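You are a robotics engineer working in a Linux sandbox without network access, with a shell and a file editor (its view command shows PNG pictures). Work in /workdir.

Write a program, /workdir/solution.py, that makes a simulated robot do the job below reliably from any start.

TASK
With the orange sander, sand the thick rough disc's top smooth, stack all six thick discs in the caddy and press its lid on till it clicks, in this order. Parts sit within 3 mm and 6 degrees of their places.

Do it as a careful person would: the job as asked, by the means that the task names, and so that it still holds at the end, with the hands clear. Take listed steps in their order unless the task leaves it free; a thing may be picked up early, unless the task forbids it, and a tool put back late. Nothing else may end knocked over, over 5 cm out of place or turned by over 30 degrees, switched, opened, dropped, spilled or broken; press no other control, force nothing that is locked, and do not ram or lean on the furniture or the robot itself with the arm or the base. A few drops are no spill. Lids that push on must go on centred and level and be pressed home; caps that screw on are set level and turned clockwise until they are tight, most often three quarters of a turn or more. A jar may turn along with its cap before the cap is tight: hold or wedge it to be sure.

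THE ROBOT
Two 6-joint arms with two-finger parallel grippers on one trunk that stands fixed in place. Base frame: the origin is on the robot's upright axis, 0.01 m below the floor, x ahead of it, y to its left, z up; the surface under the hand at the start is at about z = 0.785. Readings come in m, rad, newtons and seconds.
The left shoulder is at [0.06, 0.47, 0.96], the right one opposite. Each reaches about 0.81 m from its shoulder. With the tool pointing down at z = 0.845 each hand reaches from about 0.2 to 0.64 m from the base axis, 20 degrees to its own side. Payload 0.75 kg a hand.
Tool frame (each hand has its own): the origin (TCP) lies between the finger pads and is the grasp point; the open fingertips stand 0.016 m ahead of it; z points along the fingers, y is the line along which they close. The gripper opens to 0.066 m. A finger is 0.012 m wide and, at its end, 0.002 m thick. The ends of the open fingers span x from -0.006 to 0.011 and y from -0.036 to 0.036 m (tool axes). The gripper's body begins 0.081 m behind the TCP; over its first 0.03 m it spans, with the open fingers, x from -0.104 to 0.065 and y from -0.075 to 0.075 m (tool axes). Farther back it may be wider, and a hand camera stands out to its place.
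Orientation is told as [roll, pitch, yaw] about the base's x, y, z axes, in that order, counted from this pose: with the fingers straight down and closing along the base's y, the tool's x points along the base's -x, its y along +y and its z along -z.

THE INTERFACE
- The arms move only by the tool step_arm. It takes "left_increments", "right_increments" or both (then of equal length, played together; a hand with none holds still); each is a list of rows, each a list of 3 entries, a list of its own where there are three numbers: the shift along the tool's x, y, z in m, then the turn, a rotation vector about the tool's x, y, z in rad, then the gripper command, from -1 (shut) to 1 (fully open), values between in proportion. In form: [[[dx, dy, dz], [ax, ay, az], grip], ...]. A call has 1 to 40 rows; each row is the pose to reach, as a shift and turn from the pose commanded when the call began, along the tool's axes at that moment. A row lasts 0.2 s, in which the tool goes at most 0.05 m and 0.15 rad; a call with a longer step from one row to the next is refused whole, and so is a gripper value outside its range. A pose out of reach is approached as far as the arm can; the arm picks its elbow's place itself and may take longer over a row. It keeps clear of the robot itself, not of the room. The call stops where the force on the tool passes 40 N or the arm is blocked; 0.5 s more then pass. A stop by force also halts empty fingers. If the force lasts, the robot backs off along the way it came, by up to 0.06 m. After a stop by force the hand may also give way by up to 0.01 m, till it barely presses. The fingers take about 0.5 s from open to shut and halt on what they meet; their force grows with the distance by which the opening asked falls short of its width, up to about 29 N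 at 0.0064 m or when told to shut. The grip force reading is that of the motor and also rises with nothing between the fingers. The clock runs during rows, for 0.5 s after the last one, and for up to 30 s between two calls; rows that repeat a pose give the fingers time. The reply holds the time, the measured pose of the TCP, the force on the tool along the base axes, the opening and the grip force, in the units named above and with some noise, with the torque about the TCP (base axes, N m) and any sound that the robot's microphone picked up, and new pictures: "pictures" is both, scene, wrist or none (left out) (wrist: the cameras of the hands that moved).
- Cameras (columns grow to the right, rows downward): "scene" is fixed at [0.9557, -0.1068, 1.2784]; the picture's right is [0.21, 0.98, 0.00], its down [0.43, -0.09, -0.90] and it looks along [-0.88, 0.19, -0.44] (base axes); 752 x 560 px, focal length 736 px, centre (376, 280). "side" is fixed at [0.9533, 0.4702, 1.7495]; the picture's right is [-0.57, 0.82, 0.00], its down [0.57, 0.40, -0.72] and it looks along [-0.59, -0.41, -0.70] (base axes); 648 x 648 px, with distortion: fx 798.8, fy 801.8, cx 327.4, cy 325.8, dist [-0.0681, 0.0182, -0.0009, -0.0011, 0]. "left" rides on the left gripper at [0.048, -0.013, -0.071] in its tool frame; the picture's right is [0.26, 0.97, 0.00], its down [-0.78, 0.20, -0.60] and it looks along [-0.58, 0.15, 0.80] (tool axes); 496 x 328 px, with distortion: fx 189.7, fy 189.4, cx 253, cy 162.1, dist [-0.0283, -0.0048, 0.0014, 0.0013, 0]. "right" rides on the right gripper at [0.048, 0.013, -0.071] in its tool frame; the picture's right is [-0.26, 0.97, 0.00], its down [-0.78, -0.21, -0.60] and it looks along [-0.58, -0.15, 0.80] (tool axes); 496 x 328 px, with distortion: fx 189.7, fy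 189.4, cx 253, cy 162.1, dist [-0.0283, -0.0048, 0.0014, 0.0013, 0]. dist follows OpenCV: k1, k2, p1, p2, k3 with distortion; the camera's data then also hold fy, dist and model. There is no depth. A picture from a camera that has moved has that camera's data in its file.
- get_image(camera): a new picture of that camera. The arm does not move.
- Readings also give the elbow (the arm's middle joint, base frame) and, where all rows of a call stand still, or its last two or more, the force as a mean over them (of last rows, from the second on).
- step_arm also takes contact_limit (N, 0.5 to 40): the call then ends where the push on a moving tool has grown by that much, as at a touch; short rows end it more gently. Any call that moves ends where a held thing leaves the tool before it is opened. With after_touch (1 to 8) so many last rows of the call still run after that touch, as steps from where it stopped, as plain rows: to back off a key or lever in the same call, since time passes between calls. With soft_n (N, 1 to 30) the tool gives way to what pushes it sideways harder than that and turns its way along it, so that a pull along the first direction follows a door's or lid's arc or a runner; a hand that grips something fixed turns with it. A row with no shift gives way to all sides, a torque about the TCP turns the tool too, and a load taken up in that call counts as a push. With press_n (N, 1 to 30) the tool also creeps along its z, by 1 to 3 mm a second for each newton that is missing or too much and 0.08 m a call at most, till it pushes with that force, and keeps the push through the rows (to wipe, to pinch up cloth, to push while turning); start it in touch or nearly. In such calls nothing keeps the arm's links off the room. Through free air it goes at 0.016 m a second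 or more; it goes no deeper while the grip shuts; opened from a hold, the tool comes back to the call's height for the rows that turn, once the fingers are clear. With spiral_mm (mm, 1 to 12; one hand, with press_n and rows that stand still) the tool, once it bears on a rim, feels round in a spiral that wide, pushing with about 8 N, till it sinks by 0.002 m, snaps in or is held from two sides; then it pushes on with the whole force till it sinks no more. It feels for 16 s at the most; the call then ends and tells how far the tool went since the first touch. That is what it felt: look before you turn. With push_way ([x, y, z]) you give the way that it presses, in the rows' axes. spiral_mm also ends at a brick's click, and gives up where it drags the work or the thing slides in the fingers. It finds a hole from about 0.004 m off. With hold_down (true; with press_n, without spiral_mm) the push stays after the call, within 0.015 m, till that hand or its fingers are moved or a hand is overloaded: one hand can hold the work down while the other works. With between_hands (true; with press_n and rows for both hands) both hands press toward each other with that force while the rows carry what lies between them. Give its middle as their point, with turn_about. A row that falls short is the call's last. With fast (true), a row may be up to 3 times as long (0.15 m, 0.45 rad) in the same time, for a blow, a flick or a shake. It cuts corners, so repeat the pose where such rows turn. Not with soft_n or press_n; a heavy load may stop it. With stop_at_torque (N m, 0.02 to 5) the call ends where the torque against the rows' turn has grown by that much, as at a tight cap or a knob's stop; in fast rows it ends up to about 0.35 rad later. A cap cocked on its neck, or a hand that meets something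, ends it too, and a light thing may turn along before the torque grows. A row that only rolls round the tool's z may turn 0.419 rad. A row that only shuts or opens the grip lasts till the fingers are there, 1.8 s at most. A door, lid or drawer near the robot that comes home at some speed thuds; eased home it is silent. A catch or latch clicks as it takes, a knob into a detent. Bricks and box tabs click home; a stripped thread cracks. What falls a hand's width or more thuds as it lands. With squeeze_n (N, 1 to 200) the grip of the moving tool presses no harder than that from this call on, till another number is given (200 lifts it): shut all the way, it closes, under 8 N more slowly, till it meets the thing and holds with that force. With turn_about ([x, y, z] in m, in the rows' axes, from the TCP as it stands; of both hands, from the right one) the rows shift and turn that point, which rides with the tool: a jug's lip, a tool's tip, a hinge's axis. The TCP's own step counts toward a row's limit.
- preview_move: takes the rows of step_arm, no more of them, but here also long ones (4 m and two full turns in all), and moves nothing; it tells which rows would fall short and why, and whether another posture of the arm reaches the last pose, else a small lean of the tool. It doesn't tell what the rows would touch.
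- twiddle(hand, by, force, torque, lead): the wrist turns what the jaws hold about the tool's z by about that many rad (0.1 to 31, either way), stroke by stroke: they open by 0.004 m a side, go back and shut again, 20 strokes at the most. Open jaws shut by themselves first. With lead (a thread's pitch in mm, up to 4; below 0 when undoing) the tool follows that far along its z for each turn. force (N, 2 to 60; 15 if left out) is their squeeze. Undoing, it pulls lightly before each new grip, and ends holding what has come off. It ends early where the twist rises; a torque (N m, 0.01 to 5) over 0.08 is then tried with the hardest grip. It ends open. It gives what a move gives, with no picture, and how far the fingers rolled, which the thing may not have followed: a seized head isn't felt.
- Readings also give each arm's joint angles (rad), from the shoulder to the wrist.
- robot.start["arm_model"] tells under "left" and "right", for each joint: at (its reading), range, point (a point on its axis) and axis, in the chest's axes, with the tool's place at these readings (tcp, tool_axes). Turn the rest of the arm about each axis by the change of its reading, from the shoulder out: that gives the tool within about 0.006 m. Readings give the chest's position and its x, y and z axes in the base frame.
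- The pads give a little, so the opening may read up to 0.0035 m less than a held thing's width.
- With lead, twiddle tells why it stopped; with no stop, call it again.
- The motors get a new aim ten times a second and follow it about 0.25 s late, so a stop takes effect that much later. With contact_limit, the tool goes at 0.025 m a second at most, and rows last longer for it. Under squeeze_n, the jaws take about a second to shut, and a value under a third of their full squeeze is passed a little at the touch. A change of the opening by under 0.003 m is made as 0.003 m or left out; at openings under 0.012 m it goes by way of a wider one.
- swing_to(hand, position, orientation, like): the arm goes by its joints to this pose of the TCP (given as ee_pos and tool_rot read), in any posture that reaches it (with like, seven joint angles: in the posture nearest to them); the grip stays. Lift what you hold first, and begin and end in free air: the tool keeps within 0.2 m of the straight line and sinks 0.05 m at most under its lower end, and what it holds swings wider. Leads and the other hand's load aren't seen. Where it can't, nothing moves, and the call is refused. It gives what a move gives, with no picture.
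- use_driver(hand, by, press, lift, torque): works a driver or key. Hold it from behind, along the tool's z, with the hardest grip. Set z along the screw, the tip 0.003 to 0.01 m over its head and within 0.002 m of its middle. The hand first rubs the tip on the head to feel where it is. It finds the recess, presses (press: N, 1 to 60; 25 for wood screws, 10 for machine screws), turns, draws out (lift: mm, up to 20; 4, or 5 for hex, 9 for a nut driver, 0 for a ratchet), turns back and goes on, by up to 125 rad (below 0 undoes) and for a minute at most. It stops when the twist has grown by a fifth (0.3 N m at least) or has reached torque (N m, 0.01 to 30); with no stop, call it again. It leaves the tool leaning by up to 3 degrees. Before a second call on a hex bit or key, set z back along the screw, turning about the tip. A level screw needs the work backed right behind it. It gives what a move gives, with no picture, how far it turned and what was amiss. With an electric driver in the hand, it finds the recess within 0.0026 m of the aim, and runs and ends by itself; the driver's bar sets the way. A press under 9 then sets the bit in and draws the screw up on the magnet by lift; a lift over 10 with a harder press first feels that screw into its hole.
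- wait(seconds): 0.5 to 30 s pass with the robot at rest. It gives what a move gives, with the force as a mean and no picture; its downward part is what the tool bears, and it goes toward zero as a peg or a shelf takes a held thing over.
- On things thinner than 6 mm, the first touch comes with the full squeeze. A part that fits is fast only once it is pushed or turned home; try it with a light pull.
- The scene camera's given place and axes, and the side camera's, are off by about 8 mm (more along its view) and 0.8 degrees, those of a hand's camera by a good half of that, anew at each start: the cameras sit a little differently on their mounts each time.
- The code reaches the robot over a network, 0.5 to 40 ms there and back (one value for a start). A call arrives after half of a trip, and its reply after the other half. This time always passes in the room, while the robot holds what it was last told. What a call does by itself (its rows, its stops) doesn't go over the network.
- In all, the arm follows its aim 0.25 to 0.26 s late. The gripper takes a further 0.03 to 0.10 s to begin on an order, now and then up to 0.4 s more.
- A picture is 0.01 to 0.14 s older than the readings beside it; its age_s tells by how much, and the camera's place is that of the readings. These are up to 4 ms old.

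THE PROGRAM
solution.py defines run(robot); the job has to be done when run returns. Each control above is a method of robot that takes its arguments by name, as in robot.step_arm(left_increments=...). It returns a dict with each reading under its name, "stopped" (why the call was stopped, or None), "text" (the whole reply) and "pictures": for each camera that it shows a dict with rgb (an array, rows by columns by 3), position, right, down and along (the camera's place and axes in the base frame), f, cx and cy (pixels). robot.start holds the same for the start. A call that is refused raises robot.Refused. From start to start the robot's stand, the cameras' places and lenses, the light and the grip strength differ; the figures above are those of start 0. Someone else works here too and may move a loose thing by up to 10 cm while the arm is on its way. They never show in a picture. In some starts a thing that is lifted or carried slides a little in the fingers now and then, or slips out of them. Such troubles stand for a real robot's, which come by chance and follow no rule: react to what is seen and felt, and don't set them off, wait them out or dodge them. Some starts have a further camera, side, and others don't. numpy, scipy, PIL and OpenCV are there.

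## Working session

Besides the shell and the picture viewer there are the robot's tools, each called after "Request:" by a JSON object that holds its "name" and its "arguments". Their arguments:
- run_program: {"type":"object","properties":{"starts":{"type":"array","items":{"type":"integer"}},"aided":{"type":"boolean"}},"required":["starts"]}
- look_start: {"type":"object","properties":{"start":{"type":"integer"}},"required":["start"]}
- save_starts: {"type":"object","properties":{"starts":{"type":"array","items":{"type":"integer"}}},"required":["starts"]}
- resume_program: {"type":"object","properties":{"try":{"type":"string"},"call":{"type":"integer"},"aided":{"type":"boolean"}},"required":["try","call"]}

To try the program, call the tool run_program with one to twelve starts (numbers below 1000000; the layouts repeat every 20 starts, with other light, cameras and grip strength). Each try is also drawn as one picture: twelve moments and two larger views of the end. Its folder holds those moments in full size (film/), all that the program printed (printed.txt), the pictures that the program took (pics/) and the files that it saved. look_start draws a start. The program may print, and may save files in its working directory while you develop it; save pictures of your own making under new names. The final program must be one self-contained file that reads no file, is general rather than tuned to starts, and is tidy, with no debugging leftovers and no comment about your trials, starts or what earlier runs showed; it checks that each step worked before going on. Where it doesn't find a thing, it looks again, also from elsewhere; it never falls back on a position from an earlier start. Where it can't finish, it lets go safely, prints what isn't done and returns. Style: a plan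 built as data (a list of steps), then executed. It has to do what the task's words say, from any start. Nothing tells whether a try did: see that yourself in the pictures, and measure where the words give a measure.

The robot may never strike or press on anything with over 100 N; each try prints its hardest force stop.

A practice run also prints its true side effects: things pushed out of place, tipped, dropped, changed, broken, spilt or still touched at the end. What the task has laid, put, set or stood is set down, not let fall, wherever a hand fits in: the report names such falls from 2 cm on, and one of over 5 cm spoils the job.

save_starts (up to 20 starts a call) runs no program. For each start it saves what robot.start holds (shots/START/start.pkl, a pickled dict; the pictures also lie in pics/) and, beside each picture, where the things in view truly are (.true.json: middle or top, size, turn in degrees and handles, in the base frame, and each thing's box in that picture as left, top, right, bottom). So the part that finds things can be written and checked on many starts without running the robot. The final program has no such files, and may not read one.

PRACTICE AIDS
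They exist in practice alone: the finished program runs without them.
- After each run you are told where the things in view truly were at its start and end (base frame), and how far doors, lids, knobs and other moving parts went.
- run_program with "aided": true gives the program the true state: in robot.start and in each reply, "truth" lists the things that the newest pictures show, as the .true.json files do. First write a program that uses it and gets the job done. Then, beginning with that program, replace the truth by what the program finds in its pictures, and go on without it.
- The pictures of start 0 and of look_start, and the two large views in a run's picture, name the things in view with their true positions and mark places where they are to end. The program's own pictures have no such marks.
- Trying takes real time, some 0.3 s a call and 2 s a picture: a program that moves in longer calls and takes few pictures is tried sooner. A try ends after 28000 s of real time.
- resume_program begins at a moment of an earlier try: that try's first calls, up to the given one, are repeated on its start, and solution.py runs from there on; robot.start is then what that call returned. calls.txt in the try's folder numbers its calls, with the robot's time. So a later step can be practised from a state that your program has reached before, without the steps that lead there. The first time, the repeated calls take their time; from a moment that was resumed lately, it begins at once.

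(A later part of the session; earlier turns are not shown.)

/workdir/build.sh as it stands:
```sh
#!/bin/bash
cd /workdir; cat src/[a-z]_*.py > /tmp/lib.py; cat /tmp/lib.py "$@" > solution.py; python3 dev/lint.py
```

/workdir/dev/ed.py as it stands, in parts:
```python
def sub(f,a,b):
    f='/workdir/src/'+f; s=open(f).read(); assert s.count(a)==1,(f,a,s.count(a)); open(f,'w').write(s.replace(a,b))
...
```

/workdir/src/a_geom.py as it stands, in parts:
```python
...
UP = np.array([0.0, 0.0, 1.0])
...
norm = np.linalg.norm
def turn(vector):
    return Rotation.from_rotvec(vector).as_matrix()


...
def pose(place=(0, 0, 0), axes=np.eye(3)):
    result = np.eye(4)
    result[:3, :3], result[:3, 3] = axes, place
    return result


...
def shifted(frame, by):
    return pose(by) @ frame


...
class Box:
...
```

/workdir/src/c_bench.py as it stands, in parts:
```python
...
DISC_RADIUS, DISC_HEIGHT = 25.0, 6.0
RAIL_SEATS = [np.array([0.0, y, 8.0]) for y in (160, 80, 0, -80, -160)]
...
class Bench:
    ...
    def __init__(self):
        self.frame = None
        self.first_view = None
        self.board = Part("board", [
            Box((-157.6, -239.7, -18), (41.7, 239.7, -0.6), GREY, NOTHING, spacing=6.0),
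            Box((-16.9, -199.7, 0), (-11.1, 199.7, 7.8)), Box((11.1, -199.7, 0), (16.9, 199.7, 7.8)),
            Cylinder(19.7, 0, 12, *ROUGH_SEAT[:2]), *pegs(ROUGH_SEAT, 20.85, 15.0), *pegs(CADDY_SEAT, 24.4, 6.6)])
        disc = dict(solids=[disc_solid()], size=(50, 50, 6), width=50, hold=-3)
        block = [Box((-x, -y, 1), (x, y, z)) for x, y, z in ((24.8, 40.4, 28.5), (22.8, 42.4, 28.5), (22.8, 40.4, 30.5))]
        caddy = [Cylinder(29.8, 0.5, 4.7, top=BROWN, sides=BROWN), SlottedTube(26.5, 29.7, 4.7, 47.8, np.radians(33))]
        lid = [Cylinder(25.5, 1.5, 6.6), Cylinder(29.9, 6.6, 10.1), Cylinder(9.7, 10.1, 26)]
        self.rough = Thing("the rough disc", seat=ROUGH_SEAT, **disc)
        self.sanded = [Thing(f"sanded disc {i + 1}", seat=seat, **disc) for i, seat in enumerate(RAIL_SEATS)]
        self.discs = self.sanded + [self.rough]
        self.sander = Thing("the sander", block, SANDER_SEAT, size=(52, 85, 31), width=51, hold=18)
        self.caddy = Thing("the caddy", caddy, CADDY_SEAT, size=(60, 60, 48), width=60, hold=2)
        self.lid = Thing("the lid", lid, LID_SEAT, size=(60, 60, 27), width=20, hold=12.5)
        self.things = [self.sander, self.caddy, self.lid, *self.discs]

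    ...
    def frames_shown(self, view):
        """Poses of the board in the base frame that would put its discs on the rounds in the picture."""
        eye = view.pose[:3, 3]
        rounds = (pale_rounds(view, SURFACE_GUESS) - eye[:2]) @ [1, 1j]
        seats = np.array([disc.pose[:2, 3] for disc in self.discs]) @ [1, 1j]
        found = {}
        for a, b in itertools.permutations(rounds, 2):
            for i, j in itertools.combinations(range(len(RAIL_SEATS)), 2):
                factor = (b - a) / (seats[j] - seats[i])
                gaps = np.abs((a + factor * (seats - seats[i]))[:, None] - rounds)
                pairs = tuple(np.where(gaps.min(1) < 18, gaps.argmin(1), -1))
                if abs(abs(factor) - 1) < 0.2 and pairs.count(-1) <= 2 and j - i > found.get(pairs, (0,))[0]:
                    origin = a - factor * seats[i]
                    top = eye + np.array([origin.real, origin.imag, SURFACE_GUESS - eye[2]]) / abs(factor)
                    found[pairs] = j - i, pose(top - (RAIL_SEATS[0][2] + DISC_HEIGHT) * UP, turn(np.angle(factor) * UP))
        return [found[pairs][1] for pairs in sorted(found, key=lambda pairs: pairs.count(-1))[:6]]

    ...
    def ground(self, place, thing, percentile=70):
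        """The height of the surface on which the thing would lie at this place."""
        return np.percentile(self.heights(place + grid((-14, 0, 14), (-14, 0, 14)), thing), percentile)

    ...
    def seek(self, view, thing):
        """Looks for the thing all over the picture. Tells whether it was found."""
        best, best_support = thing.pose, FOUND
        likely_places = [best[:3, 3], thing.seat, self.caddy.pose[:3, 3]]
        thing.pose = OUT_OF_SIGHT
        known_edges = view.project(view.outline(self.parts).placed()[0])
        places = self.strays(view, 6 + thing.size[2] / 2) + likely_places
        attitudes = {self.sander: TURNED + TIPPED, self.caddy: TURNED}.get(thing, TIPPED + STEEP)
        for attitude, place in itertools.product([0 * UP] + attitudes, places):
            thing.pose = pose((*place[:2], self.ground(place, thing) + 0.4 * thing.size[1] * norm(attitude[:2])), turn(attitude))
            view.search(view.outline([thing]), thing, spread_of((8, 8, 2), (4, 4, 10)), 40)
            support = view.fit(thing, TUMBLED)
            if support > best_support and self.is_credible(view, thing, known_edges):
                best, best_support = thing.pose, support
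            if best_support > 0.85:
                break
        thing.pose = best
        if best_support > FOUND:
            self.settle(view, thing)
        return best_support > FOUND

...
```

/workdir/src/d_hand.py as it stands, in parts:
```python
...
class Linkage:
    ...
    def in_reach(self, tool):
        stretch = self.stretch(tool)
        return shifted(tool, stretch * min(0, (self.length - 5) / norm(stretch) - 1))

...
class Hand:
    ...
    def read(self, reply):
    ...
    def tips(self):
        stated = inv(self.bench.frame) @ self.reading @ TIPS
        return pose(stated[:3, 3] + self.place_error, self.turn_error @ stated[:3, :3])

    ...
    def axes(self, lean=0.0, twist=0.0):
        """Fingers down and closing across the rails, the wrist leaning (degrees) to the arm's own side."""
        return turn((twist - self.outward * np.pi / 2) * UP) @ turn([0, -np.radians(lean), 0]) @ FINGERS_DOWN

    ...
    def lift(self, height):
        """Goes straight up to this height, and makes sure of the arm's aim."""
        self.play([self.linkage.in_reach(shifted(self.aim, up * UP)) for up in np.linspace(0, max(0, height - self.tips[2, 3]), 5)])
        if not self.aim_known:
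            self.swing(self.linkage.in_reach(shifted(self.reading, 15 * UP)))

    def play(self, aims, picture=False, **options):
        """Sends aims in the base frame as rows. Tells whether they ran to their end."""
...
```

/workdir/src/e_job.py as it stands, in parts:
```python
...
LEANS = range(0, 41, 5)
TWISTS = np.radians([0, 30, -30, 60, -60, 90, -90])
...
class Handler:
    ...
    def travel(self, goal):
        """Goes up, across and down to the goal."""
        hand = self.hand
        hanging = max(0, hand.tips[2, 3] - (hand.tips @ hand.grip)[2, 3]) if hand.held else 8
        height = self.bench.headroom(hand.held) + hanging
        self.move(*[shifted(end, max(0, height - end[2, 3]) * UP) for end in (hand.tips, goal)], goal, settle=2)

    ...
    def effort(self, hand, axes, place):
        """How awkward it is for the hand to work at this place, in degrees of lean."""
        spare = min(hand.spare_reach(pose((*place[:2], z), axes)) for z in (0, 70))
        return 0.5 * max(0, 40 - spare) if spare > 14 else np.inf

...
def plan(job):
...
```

```bash
cd /workdir && cat src/e_job.py
```

```text
# --------------------------------------------------------------------------
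# Taking, carrying and setting down, with one hand over the board at a time
# --------------------------------------------------------------------------

LEANS = range(0, 41, 5)
TWISTS = np.radians([0, 30, -30, 60, -60, 90, -90])
SLOT_LEAN = 20
Route = namedtuple("Route", "hand lean twist place")


def finger_points(opening):
    """Points on the two fingers, in the frame of their tips."""
    return np.array([(x, side * (opening / 2 + y), -up) for up in (0, 6, 15, 30, 45) for side in (-1, 1)
                     for x in (-5 - 0.36 * up, 0, 5 + 0.2 * up) for y in (0.1 * up, 2.5 + 0.43 * up)])


class Handler:
    def __init__(self, robot):
        self.robot, self.bench = robot, Bench()
        self.hands = [Hand(robot, side, self.bench) for side in ("right", "left")]
        self.hand, self.route = None, None

    def picture(self, camera):
        return self.robot.get_image(camera=camera)["pictures"][camera]

    def park(self):
        """Takes the working hand up and off to its side."""
        if self.hand:
            self.hand.lift(130)
            if not self.hand.play([self.hand.rest]):
                raise Trouble(f"the {self.hand.side} hand was stopped on its way back")
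            self.hand = None

    def use(self, hand):
        """Brings this hand over the board, with the other one out of the way."""
        if hand is self.hand:
            return
        self.park()
        self.hand, hand.jaws = hand, WIDE_OPEN
        for x, y in ((-60, 100), (-100, 50), (-90, 160)):
            self.move(pose((x, y * hand.outward, 115), hand.axes()), settle=2)
            if not hand.calibrated:
                hand.calibrate()
            if hand.calibrated and hand.look():
                return
        self.park()
        raise Trouble(f"the {hand.side} hand's camera does not find the board")

    def move(self, *corners, **options):
        self.check(self.hand.go(*corners, picture=True, **options))

    def check(self, finished=True):
        """Raises Trouble if the last move was stopped or the held thing is not held well."""
        hand, thing = self.hand, self.hand.held
        if thing and hand.opening < 2:
            hand.held, thing.play = None, TUMBLED
            thing.pose = levelled(hand.tips @ hand.grip, self.bench.ground(hand.tips[:3, 3], thing))
            raise Trouble(f"{thing.name} is not in the fingers")
        if thing and abs(hand.opening - hand.grip_width) > 4:
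            hand.grip_width = hand.opening
            raise Trouble(f"{thing.name} sits badly in the fingers")
        if not finished:
            raise Trouble(f"the {hand.side} hand was stopped: {hand.reply['stopped']}")

    def travel(self, goal):
        """Goes up, across and down to the goal."""
        hand = self.hand
        hanging = max(0, hand.tips[2, 3] - (hand.tips @ hand.grip)[2, 3]) if hand.held else 8
        height = self.bench.headroom(hand.held) + hanging
        self.move(*[shifted(end, max(0, height - end[2, 3]) * UP) for end in (hand.tips, goal)], goal, settle=2)

    def rise(self):
        self.move(shifted(self.hand.tips, max(5, self.bench.headroom() - self.hand.tips[2, 3]) * UP), pace=12)

    def watch(self, *things):
        """Updates the hand, what it holds and these things from the hand's camera."""
        hand = self.hand
        view = hand.look()
        if not view:
            raise Trouble(f"the {hand.side} hand's camera lost sight of the board")
        if hand.held:
            hand.note_slide(view)
        for thing in things:
            view.fit(thing, thing.play)
        return view

    def home_in(self, goal, tolerance, *things, pace=10):
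        """Goes to goal() until the camera shows the tips there."""
        for attempt in range(12):
            self.move(goal(), pace=pace)
            self.watch(*things)
            miss = goal()[:3, 3] - self.hand.tips[:3, 3]
            if norm(miss * [1, 1, 0.5]) < tolerance * max(1, attempt / 4):
                return
        raise Trouble(f"the {self.hand.side} hand does not come to rest at its place")

    def sees(self, thing):
        view = self.hand.look()
        if not view:
            return False
        seen = view.fit(thing, thing.play) > BORNE_OUT or self.bench.seek(view, thing)
        self.bench.survey(view, self.hand.held, thing)
        return seen

    def look_around(self, thing):
        hand, (x, y) = self.hand, thing.pose[:2, 3]
        for lookout in ((x, y), (-70, y - 80), (-70, y + 80)):
            place = np.clip(lookout[0], -120, -40), hand.outward * np.clip(lookout[1] * hand.outward - 40, -90, 170), 150
            self.travel(pose(place, hand.axes(15)))
            if self.sees(thing):
                return
        view = self.bench.view_from_afar(self.picture("scene"), self.bench.frame)
        if not (view and self.bench.seek(view, thing)):
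            raise Trouble(f"{thing.name} is not to be seen")

    def grasp(self, thing, route):
        """Where the tips take the thing, and by how much its surroundings keep them too high."""
        own_twist = (heading(thing.pose) + np.pi / 2) % np.pi - np.pi / 2 if thing is self.bench.sander else 0.0
        pinch = max(thing.hold, DISC_HEIGHT / 2)
        tips = pose(carry(thing.pose, pinch * UP), route.hand.axes(route.lean, own_twist + route.twist))
        points = carry(tips, np.vstack([finger_points(thing.width + gap) for gap in (3, 9, 16)]))
        lacking = np.max(self.bench.heights(points, thing) + 1.8 - points[:, 2])
        return shifted(tips, max(lacking, thing.hold - pinch) * UP), max(0, lacking)

    def effort(self, hand, axes, place):
        """How awkward it is for the hand to work at this place, in degrees of lean."""
        spare = min(hand.spare_reach(pose((*place[:2], z), axes)) for z in (0, 70))
        return 0.5 * max(0, 40 - spare) if spare > 14 else np.inf

    def best_route(self, thing, goal):
        """The easiest way to take the thing and bring it to the goal, or else to where another grip can."""
        def efforts(hand, *places):
            return np.array([sum(self.effort(hand, hand.axes(lean), place) for place in places) for lean in LEANS])

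        upright = np.where(np.array(LEANS) <= SLOT_LEAN, 0, np.inf)
        onward = [(spot, 25 + min((efforts(hand, spot, goal) + LEANS + upright).min() for hand in self.hands))
                  for spot in self.bench.free_spots(thing)]
        if slant(thing.pose) < 8:
            onward.append((goal, upright))
        best, least = None, np.inf
        for hand in self.hands:
            ahead = np.array([efforts(hand, place) + extra for place, extra in onward])
            for twist, (i, lean) in itertools.product(TWISTS[:1 if thing is self.bench.sander else None], enumerate(LEANS)):
                route = Route(hand, lean, twist, onward[ahead[:, i].argmin()][0])
                cost = lean + 40 * abs(twist) + ahead[:, i].min() + (0 if hand is self.hand else 10)
                if cost < least:
                    tips, lacking = self.grasp(thing, route)
                    cost += self.effort(hand, tips[:3, :3], tips[:3, 3]) + 15 * lacking + 400 * abs(tips[:3, 1] @ thing.pose[:3, 2])
                if cost < least:
                    best, least = route, cost
        if not best:
            raise Trouble(f"{thing.name} is out of reach")
        return best

    def approach(self, thing, goal):
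        """Brings a hand over the thing, wherever that now is."""
        for _ in range(5):
            believed = thing.pose
            self.route = self.best_route(thing, goal)
            self.use(self.route.hand)
            self.hand.jaws = WIDE_OPEN
            tips = self.grasp(thing, self.route)[0]
            self.travel(pose((*tips[:2, 3], self.bench.headroom()), tips[:3, :3]))
            if not self.sees(thing):
                self.look_around(thing)
            elif norm(thing.pose[:3, 3] - believed[:3, 3]) < 6 and abs(slant(thing.pose) - slant(believed)) < 5:
                return
        raise Trouble(f"{thing.name} does not stay put")

    def pick(self, thing, goal):
        self.approach(thing, goal)
        hand = self.hand
        self.home_in(lambda: shifted(self.grasp(thing, self.route)[0], 20 * UP), 2.5, thing)
        hand.jaws = wide = min(WIDE_OPEN, thing.width + 20)
        self.home_in(lambda: self.grasp(thing, self.route)[0], 1.0, thing, pace=7)
        hand.set_jaws(0, picture=True)
        if abs(hand.opening + 1.5 - thing.width) > 4:
            hand.set_jaws(wide)
            thing.play = TUMBLED
            raise Trouble(f"the fingers have not closed well on {thing.name}")
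        view = hand.look()
        if view:
            view.fit(thing, thing.play)
        if thing is not self.bench.sander:
            across = hand.tips[:3, 1] @ thing.pose[:3, :3]
            thing.pose = thing.pose @ pose(axes=turn(np.arctan2(across[1], across[0]) * UP))
        hand.held, hand.grip, hand.grip_width = thing, inv(hand.tips) @ thing.pose, hand.opening

    def fetch(self, thing, goal):
        """Brings the thing over the goal, passing it on by way of the board where one grip will not do."""
        for _ in range(3):
            self.pick(thing, goal)
            if self.route.place is goal:
                return self.carry_over(goal)
            self.set_down(self.route.place)
        raise Trouble(f"{thing.name} cannot be brought to its place")

    def holding_at(self, place):
        """The pose of the tips that has the held thing level at this place."""
        twist = 0.0 if self.hand.held is self.bench.sander else heading(self.bench.caddy.pose)
        axes, grip = self.hand.axes(self.route.lean, twist), self.hand.grip
        tilt = np.cross(axes @ grip[:3, 2], UP)
        axes = turn(tilt / max(1, norm(tilt) / 0.25)) @ axes
        return pose(place - axes @ grip[:3, 3], axes)

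    def just_over(self, place):
        """The same, but with the tips kept clear of a surface at that height."""
        tips = self.holding_at(place)
        return shifted(tips, max(0, place[2] + 1.2 + 5 * abs(tips[2, 0]) - tips[2, 3]) * UP)

    def carry_over(self, place):
        self.travel(self.holding_at(np.array([*place[:2], self.bench.headroom(self.hand.held)])))
        self.bench.survey(self.watch(), self.hand.held)

    def let_go(self, place):
        """Opens the fingers and draws them up. Tells whether the thing is then seen at its place."""
        hand = self.hand
        thing, hand.held = hand.held, None
        hand.set_jaws(thing.width + 11)
        thing.pose, thing.play = pose(place), LEVEL
        self.rise()
        return self.sees(thing) and thing.lies_at(place)

    def set_down(self, place):
        self.carry_over(place)
        if not self.bench.has_room(self.hand.held, place):
            raise Trouble(f"something is in the way of {self.hand.held.name}")
        self.home_in(lambda: self.just_over(place + 6 * UP), 1.2)
        self.move(self.just_over(place), pace=4, free=False)
        return self.let_go(place)

    def recover(self):
        """Gets the working hand empty and up in free air."""
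        hand = self.hand
        if not hand:
            return
        hand.lift(self.bench.headroom(hand.held) + 20)
        if hand.held:
            self.watch()
            axes = hand.axes(self.route.lean)
            self.set_down(min(self.bench.free_spots(hand.held),
                              key=lambda spot: norm(spot - hand.tips[:3, 3]) + self.effort(hand, axes, spot)))

    def let_go_by_touch(self):
        """Lowers what the hand still holds till it meets something, and opens the fingers."""
        hand = self.hand
        if hand and hand.held:
            hand.play([shifted(hand.aim, -(hand.tips @ hand.grip)[2, 3] * UP)], contact_limit=8)
            hand.held = None
            hand.set_jaws(WIDE_OPEN)


# --------------------------------------------------------------------------
# The job
# --------------------------------------------------------------------------

SANDING_PUSH = 8.0
SANDING_BOUTS = [(8, 30)] * 5 + [(22, 8)] * 3
LID_PUSHES = range(3, 60, 3)
MOST_LID_FORCE = 34.0
ATTEMPTS = 6
Step = namedtuple("Step", "words action arguments", defaults=[()])


def strokes(reach_x, reach_y):
    """Ten strokes to and fro along the longer reach, wandering slowly along the shorter one."""
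    phase = np.linspace(0, 2 * np.pi, 41)[1:]
    rates = (10, 1) if reach_x > reach_y else (1, 10)
    return np.c_[reach_x * np.sin(rates[0] * phase), reach_y * np.sin(rates[1] * phase), 0 * phase]


class Job(Handler):
    def __init__(self, robot):
        super().__init__(robot)
        self.bouts = list(SANDING_BOUTS)
        self.clicked = False

    def overviews(self):
        """Pictures of the table: from the fixed cameras, then from the hands at several places."""
        yield from (self.picture(camera) for camera in ("scene", "side") if camera in self.robot.start["pictures"])
        for y, hand in itertools.product((50, 180), self.hands):
            hand.swing(pose((380, y * hand.outward, 980), hand.axes(25)))
            picture = hand.picture()
            hand.swing(hand.rest)
            yield picture

    def find_board(self):
        for hand in self.hands:
            hand.swing(hand.rest)
        if not any(self.bench.find(picture) for picture in self.overviews()):
            raise Trouble("the sanding board is not to be seen")

    def sand(self):
        """Rubs the sander over the disc. A bout counts if it ends with the sole bearing flat on the disc."""
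        sander, disc = self.bench.sander, self.bench.rough
        self.fetch(sander, ROUGH_SEAT)
        hand, top = self.hand, carry(disc.pose, DISC_HEIGHT * UP)
        self.home_in(lambda: self.holding_at(top + 3 * UP), 1.5)
        while self.bouts:
            path = [shifted(self.holding_at(top), by) for by in strokes(*self.bouts[0])]
            self.check(hand.follow(path, settle=0, free=False, push=SANDING_PUSH, picture=True))
            self.watch()
            off = sander.pose[:3, 3] - top
            if norm(off[:2]) > 22 or abs(off[2]) > 3 or slant(sander.pose) > 6 or hand.force[2] < 3:
                raise Trouble("the sander does not bear on the disc")
            self.bouts.pop(0)
            if self.bouts and hand.tips[2, 3] - top[2] < 6:
                raise Trouble("the sander has crept up in the fingers")
        self.rise()

    def put_sander_back(self):
        sander = self.bench.sander
        if not (self.hand and self.hand.held):
            self.fetch(sander, SANDER_SEAT)
        if not self.set_down(SANDER_SEAT):
            raise Trouble("the sander does not stand at its place")

    def bring_to_caddy(self, thing):
        caddy = self.bench.caddy
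        believed = caddy.pose[:3, 3]
        self.fetch(thing, believed)
        if not self.sees(caddy):
            self.look_around(caddy)
        caddy.pose, caddy.play = levelled(caddy.pose, 0.0), LEVEL
        if norm(caddy.pose[:3, 3] - believed) > 6:
            raise Trouble("the caddy has been moved")

    def stack(self, disc, below):
        """Lowers the disc into the caddy, the fingers going down its slots."""
        caddy, level = self.bench.caddy, CADDY_FLOOR + DISC_HEIGHT * below
        self.bring_to_caddy(disc)
        self.home_in(lambda: self.just_over(carry(caddy.pose, CADDY_HEIGHT * UP)), 0.7, caddy, pace=4)
        for height in [*np.arange(CADDY_HEIGHT - 10, level + 4, -12), level]:
            self.move(self.just_over(carry(caddy.pose, height * UP)), pace=4)
            self.watch(caddy)
            off = carry(inv(caddy.pose), disc.pose[:3, 3]) - height * UP
            if norm(off[:2]) > 4 or off[2] > 11 or slant(disc.pose) > 15:
                raise Trouble(f"{disc.name} has caught on the caddy")
        if not self.let_go(carry(caddy.pose, level * UP)):
            raise Trouble(f"{disc.name} does not lie flat in the caddy")
        self.bench.note_stacked(disc)

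    def close_lid(self):
        """Sets the lid in the caddy's mouth and pushes ever harder till it clicks."""
        lid, caddy = self.bench.lid, self.bench.caddy

        def over_home(height):
            return carry(caddy.pose, (CADDY_HEIGHT - LID_PLUG + height) * UP)

        if lid.lies_at(over_home(1)):
            self.pick(lid, over_home(0))
        else:
            self.clicked = False
            self.bring_to_caddy(lid)
            self.home_in(lambda: self.holding_at(over_home(LID_PLUG + 3)), 0.6, caddy, pace=4)
        hand = self.hand
        hand.heard = ""
        self.move(self.holding_at(over_home(1)), pace=2, free=False)
        self.watch(caddy)
        if not lid.lies_at(over_home(1)):
            raise Trouble("the lid has caught on the caddy's rim")
        seated = hand.tips
        for push in LID_PUSHES:
            if self.clicked or hand.force[2] > MOST_LID_FORCE:
                break
            self.clicked = "snap" in hand.heard or "click" in hand.heard
            if not hand.follow([seated], free=False, push=push):
                break
        if hand.aim_known:
            hand.follow([seated] * 2, free=False, push=(push / 2, 0))
        self.clicked = self.clicked or "snap" in hand.heard or "click" in hand.heard
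        if not self.let_go(over_home(0)) or not self.clicked:
            raise Trouble("the lid has not clicked home")


def plan(job):
    discs = [job.bench.rough, *job.bench.sanded[::-1]]
    return [
        Step("find the sanding board", job.find_board),
        Step("sand the rough disc's top", job.sand),
        Step("put the sander back", job.put_sander_back),
        *[Step(f"stack {disc.name} in the caddy", job.stack, (disc, below)) for below, disc in enumerate(discs)],
        Step("press the lid on till it clicks", job.close_lid),
        Step("take the hands clear", job.park),
    ]


def way_out(job):
    return [
        Step("set down what is held", job.recover),
        Step("let go", job.let_go_by_touch),
        Step("take the hands clear", job.park),
    ]


def carry_out(job, step):
    """Tries the step until it works, starting afresh after each trouble. Tells whether it did."""
    for attempt in range(ATTEMPTS):
        try:
            if attempt:
                job.recover()
            step.action(*step.arguments)
            return True
        except (Trouble, job.robot.Refused, np.linalg.LinAlgError) as trouble:
            print(f"Trying to {step.words}: {trouble}")
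    return False


def run(robot):
    job = Job(robot)
    steps = plan(job)
    while steps and carry_out(job, steps[0]):
        steps.pop(0)
    if steps:
        for step in way_out(job):
            carry_out(job, step)
    print("Not done: " + "; ".join(step.words for step in steps) + "." if steps else "Done.")
```

```bash
cd /workdir && cat dev/lint.py && cat dev/ed.py && awk 'length > 120 {print FILENAME": "FNR": "length}' src/*.py; for f in src/*.py; do echo "== $f"; head -c 60 $f | head -2; tail -c 40 $f | xxd | tail -2; done; cat dev/trace.py
```

```text
import dis,builtins,types,re
src=open('/workdir/solution.py').read(); code=compile(src,'solution.py','exec'); G={'__name__':'x'}; exec(code,G)
def walk(c):
    yield c
    for k in c.co_consts:
        if isinstance(k,types.CodeType): yield from walk(k)
for c in walk(code):
    for i in dis.get_instructions(c):
        if i.opname=='LOAD_GLOBAL' and i.argval not in G and not hasattr(builtins,i.argval) and i.argval!='exp': print('UNDEFINED',c.co_name,i.argval)
lib=open('/tmp/lib.py').read()
known=set(re.findall(r'def (\w+)',lib))|set(re.findall(r'\b[A-Z_]{3,}\b',lib))|{i.argval for c in walk(code) for i in dis.get_instructions(c) if i.opname=='STORE_ATTR'}
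for o,a in set(re.findall(r'\b(self|hand|bench|view|job|thing)\.(\w+)',lib)):
    if a not in known: print('UNKNOWN ATTR',o,a)
for n in set(re.findall(r'def (\w+)',lib))|set(re.findall(r'\b[A-Z][A-Z_]{2,}\b',lib)):
    if len(re.findall(r'\b%s\b'%n,lib))<2 and not re.search(r'cv2\.%s'%n,lib) and n!='run': print('unused',n)
def sub(f,a,b):
    f='/workdir/src/'+f; s=open(f).read(); assert s.count(a)==1,(f,a,s.count(a)); open(f,'w').write(s.replace(a,b))
def span(f,a,b,new):
    f='/workdir/src/'+f; s=open(f).read(); i=s.index(a); j=s.index(b,i) if b else len(s); open(f,'w').write(s[:i]+new+s[j:])
src/c_bench.py: 81: 121
src/c_bench.py: 203: 129
src/d_hand.py: 124: 132
src/e_job.py: 108: 121
src/e_job.py: 143: 124
src/e_job.py: 148: 132
== src/a_geom.py
import itertools
from collections import namedtuple
== src/b_vision.py
# ----------------------------------------------------------== src/c_bench.py
# ----------------------------------------------------------== src/d_hand.py
# ----------------------------------------------------------== src/e_job.py
# ----------------------------------------------------------

# ---- development tracing
import pickle as _pk, sys as _sys, traceback as _tb, time as _time
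np.set_printoptions(suppress=True,linewidth=200,precision=1,floatmode='fixed')
LOG=[]; TXT=[]; TB=[]; JOB=[]
def say(*a): TXT.append('#%d '%(len(LOG)-1)+' '.join(map(str,a)))
class Rec:
    def __init__(s,robot): s._r=robot; s.start=robot.start; s.Refused=robot.Refused
    def __getattr__(s,n):
        def f(**k):
            o=getattr(s._r,n)(**k)
            fr=_sys._getframe(1); names=[]
            while fr:
                if isinstance(fr.f_locals.get('self'),Job) and fr.f_code.co_name[0] not in '_<': names.append(fr.f_code.co_name)
                fr=fr.f_back
            LOG.append(dict(call=n,k=k,o=o,tag='/'.join(names[::-1])))
            extra={a:b for a,b in o.items() if a not in s.start and a not in('pictures','truth') and 'joints allow' not in a and 'mean' not in a and a!='taken'}
            if o.get('stopped') or extra: say('EVENT',LOG[-1]['tag'],o.get('stopped'),extra)
            return o
        return f
def true_frame(start):
    d=sorted([np.array(t['centre'])*1000 for t in start['truth'] if t['name']=='thick sanded disc'],key=lambda p:-p[1]); ey=d[0]-d[-1]
    return pose(np.mean(d,0)-[0,0,11],turn(UP*np.arctan2(-ey[0],ey[1])))
def truth_of(thing):
    if not TB: return ''
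    n,mid={'the sander':('orange sander',15.5),'the lid':('caddy lid',13.5),'the caddy':('disc caddy',24),'the rough disc':('thick rough disc',3)}.get(thing.name,('thick sanded disc',3))
    c=[(carry(inv(TB[0]),1000*np.array(t['centre']))-mid*UP,t.get('tilt')) for t in LOG[-1]['o'].get('truth',[]) if t['name']==n]
    if not c: return 'T-'
    p,t=min(c,key=lambda c:norm(c[0]-thing.pose[:3,3])); return 'T%s t%s'%(p,t)
_look=Hand.look
def _l(self,*a,**k):
    b=self.tips; v=_look(self,*a,**k)
    say(LOG[-1]['tag'],self.side[0],'tips',self.tips[:3,3],'corr',self.tips[:3,3]-b[:3,3],'F',self.force,'op %.1f'%self.opening,'' if v else 'LOOKFAIL')
    LOG[-1]['state']=dict(view=v.pose if v else b@inv(TIPS)@self.mount,poses=[p.pose for p in self.bench.parts+self.fingers],side=self.side,mount=self.mount,held=self.held and self.held.name)
    return v
Hand.look=_l
_fit=View.fit
def _f(self,part,*a,**k):
    s=_fit(self,part,*a,**k)
    say('     fit',part.name,'%.2f'%s,part.pose[:3,3],np.degrees(np.r_[part.pose[:2,2],heading(part.pose)]),truth_of(part))
    if 'state' in LOG[-1]: LOG[-1]['state']['after']=[p.pose for p in self.parts]
    return s
View.fit=_f
def _ti(self,*a): Exception.__init__(self,*a); say('TROUBLE',LOG[-1]['tag'] if LOG else '',*a)
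Trouble.__init__=_ti
_seek=Bench.seek
def _s(self,view,thing,*a,**k):
    t=_time.process_time(); r=_seek(self,view,thing,*a,**k); say('SEEK',thing.name,r,thing.pose[:3,3],'slant %.0f'%slant(thing.pose),truth_of(thing),'%.1fs'%(_time.process_time()-t)); return r
Bench.seek=_s
_run=run
def run(robot):
    if 'truth' in robot.start: TB.append(true_frame(robot.start))
    try: (exp if 'exp' in globals() else _run)(Rec(robot))
    except Exception: say('CRASH',_tb.format_exc()[-700:])
    finally:
        for e in LOG:
            for p in (e['o'].get('pictures') or {}).values():
                if 'rgb' in p: p['png']=cv2.imencode('.png',np.asarray(p.pop('rgb'),np.uint8))[1]
        _pk.dump(dict(start=robot.start,log=LOG),open('log.pkl','wb')); open('trace.txt','w').write('\n'.join(TXT)+'\n')
_follow=Hand.follow
def _fo(self,path,*a,**k):
    r=_follow(self,path,*a,**k); LOG[-1]['miss']=(self.side,self.tips[:3,3]-path[-1][:3,3],self.spare_reach(path[-1]),len(path)); return r
Hand.follow=_fo
_watch=Handler.watch
def _w(self,*a):
    g=self.hand.grip; v=_watch(self,*a); h=self.hand
    if h.held:
        d=step_between(g,h.grip)*[1,1,1,57,57,57]
        say('     held',h.held.pose[:3,3],'slant %.0f'%slant(h.held.pose),truth_of(h.held),('SLID %s'%d if abs(d).max()>2 else 'adj %s'%d if d.any() and abs(d).max()>.01 else ''))
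    LOG[-1]['state']['after']=[p.pose for p in v.parts]
    return v
Handler.watch=_w
_sees=Handler.sees
def _se(self,*a):
    r=_sees(self,*a)
    if 'state' in LOG[-1]: LOG[-1]['state']['after']=[p.pose for p in self.bench.parts+self.hand.fingers]
    return r
Handler.sees=_sebash: xxd: command not found
bash: xxd: command not found
bash: xxd: command not found
bash: xxd: command not found
bash: xxd: command not found
```

```bash
cd /workdir/dev && cat > /tmp/e.py <<'EOF'
from ed import *
sub('a_geom.py','import itertools\n','''"""Sands the rough disc, stacks all six discs in the caddy and presses its lid on.

The board and its parts are modelled as simple solids. Their edges are matched to the pictures, which tells where the
board, each part and the fingertips truly are. The job itself is the list of steps in plan().
"""
import itertools
''')
sub('c_bench.py','''                    found[pairs] = j - i, pose(top - (RAIL_SEATS[0][2] + DISC_HEIGHT) * UP, turn(np.angle(factor) * UP))
''','''                    place = top - (RAIL_SEATS[0][2] + DISC_HEIGHT) * UP
                    found[pairs] = j - i, pose(place, turn(np.angle(factor) * UP))
''')
sub('c_bench.py','''        block = [Box((-x, -y, 1), (x, y, z)) for x, y, z in ((24.8, 40.4, 28.5), (22.8, 42.4, 28.5), (22.8, 40.4, 30.5))]
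''','''        block = [Box((-x, -y, 1), (x, y, z))
                 for x, y, z in ((24.8, 40.4, 28.5), (22.8, 42.4, 28.5), (22.8, 40.4, 30.5))]
''')
sub('c_bench.py','''            thing.pose = pose((*place[:2], self.ground(place, thing) + 0.4 * thing.size[1] * norm(attitude[:2])), turn(attitude))
''','''            height = self.ground(place, thing) + 0.4 * thing.size[1] * norm(attitude[:2])
            thing.pose = pose((*place[:2], height), turn(attitude))
''')
sub('d_hand.py','''        self.play([self.linkage.in_reach(shifted(self.aim, up * UP)) for up in np.linspace(0, max(0, height - self.tips[2, 3]), 5)])
''','''        rises = np.linspace(0, max(0, height - self.tips[2, 3]), 5)
        self.play([self.linkage.in_reach(shifted(self.aim, up * UP)) for up in rises])
''')
sub('e_job.py','''            place = np.clip(lookout[0], -120, -40), hand.outward * np.clip(lookout[1] * hand.outward - 40, -90, 170), 150
            self.travel(pose(place, hand.axes(15)))
''','''            aside = hand.outward * np.clip(lookout[1] * hand.outward - 40, -90, 170)
            self.travel(pose((np.clip(lookout[0], -120, -40), aside, 150), hand.axes(15)))
''')
sub('e_job.py','''        best, least = None, np.inf
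''','''        twists = TWISTS[:1] if thing is self.bench.sander else TWISTS
        best, least = None, np.inf
''')
sub('e_job.py','itertools.product(TWISTS[:1 if thing is self.bench.sander else None], enumerate(LEANS))','itertools.product(twists, enumerate(LEANS))')
sub('e_job.py','''                    cost += self.effort(hand, tips[:3, :3], tips[:3, 3]) + 15 * lacking + 400 * abs(tips[:3, 1] @ thing.pose[:3, 2])
''','''                    askew = abs(tips[:3, 1] @ thing.pose[:3, 2])
                    cost += self.effort(hand, tips[:3, :3], tips[:3, 3]) + 15 * lacking + 400 * askew
''')
import glob
fs=sorted(glob.glob('/workdir/src/[a-z]_*.py'))
for f in fs:
    s=open(f).read().strip('\n')+('\n' if f==fs[-1] else '\n\n\n'); open(f,'w').write(s)
EOF
python3 - < /tmp/e.py && cd .. && ./build.sh && awk 'length > 120 {print FILENAME": "FNR": "length}' solution.py; wc solution.py; grep -n "open(\|truth\|pickle\|print" solution.py; python3 -m pyflakes solution.py 2>&1 | head; python3 -m pycodestyle --max-line-length=120 solution.py 2>&1 | head
```

```text
 1369  7564 65896 solution.py
1357:            print(f"Trying to {step.words}: {trouble}")
1369:    print("Not done: " + "; ".join(step.words for step in steps) + "." if steps else "Done.")
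python3.13: No module named pyflakes
python3.13: No module named pycodestyle
```

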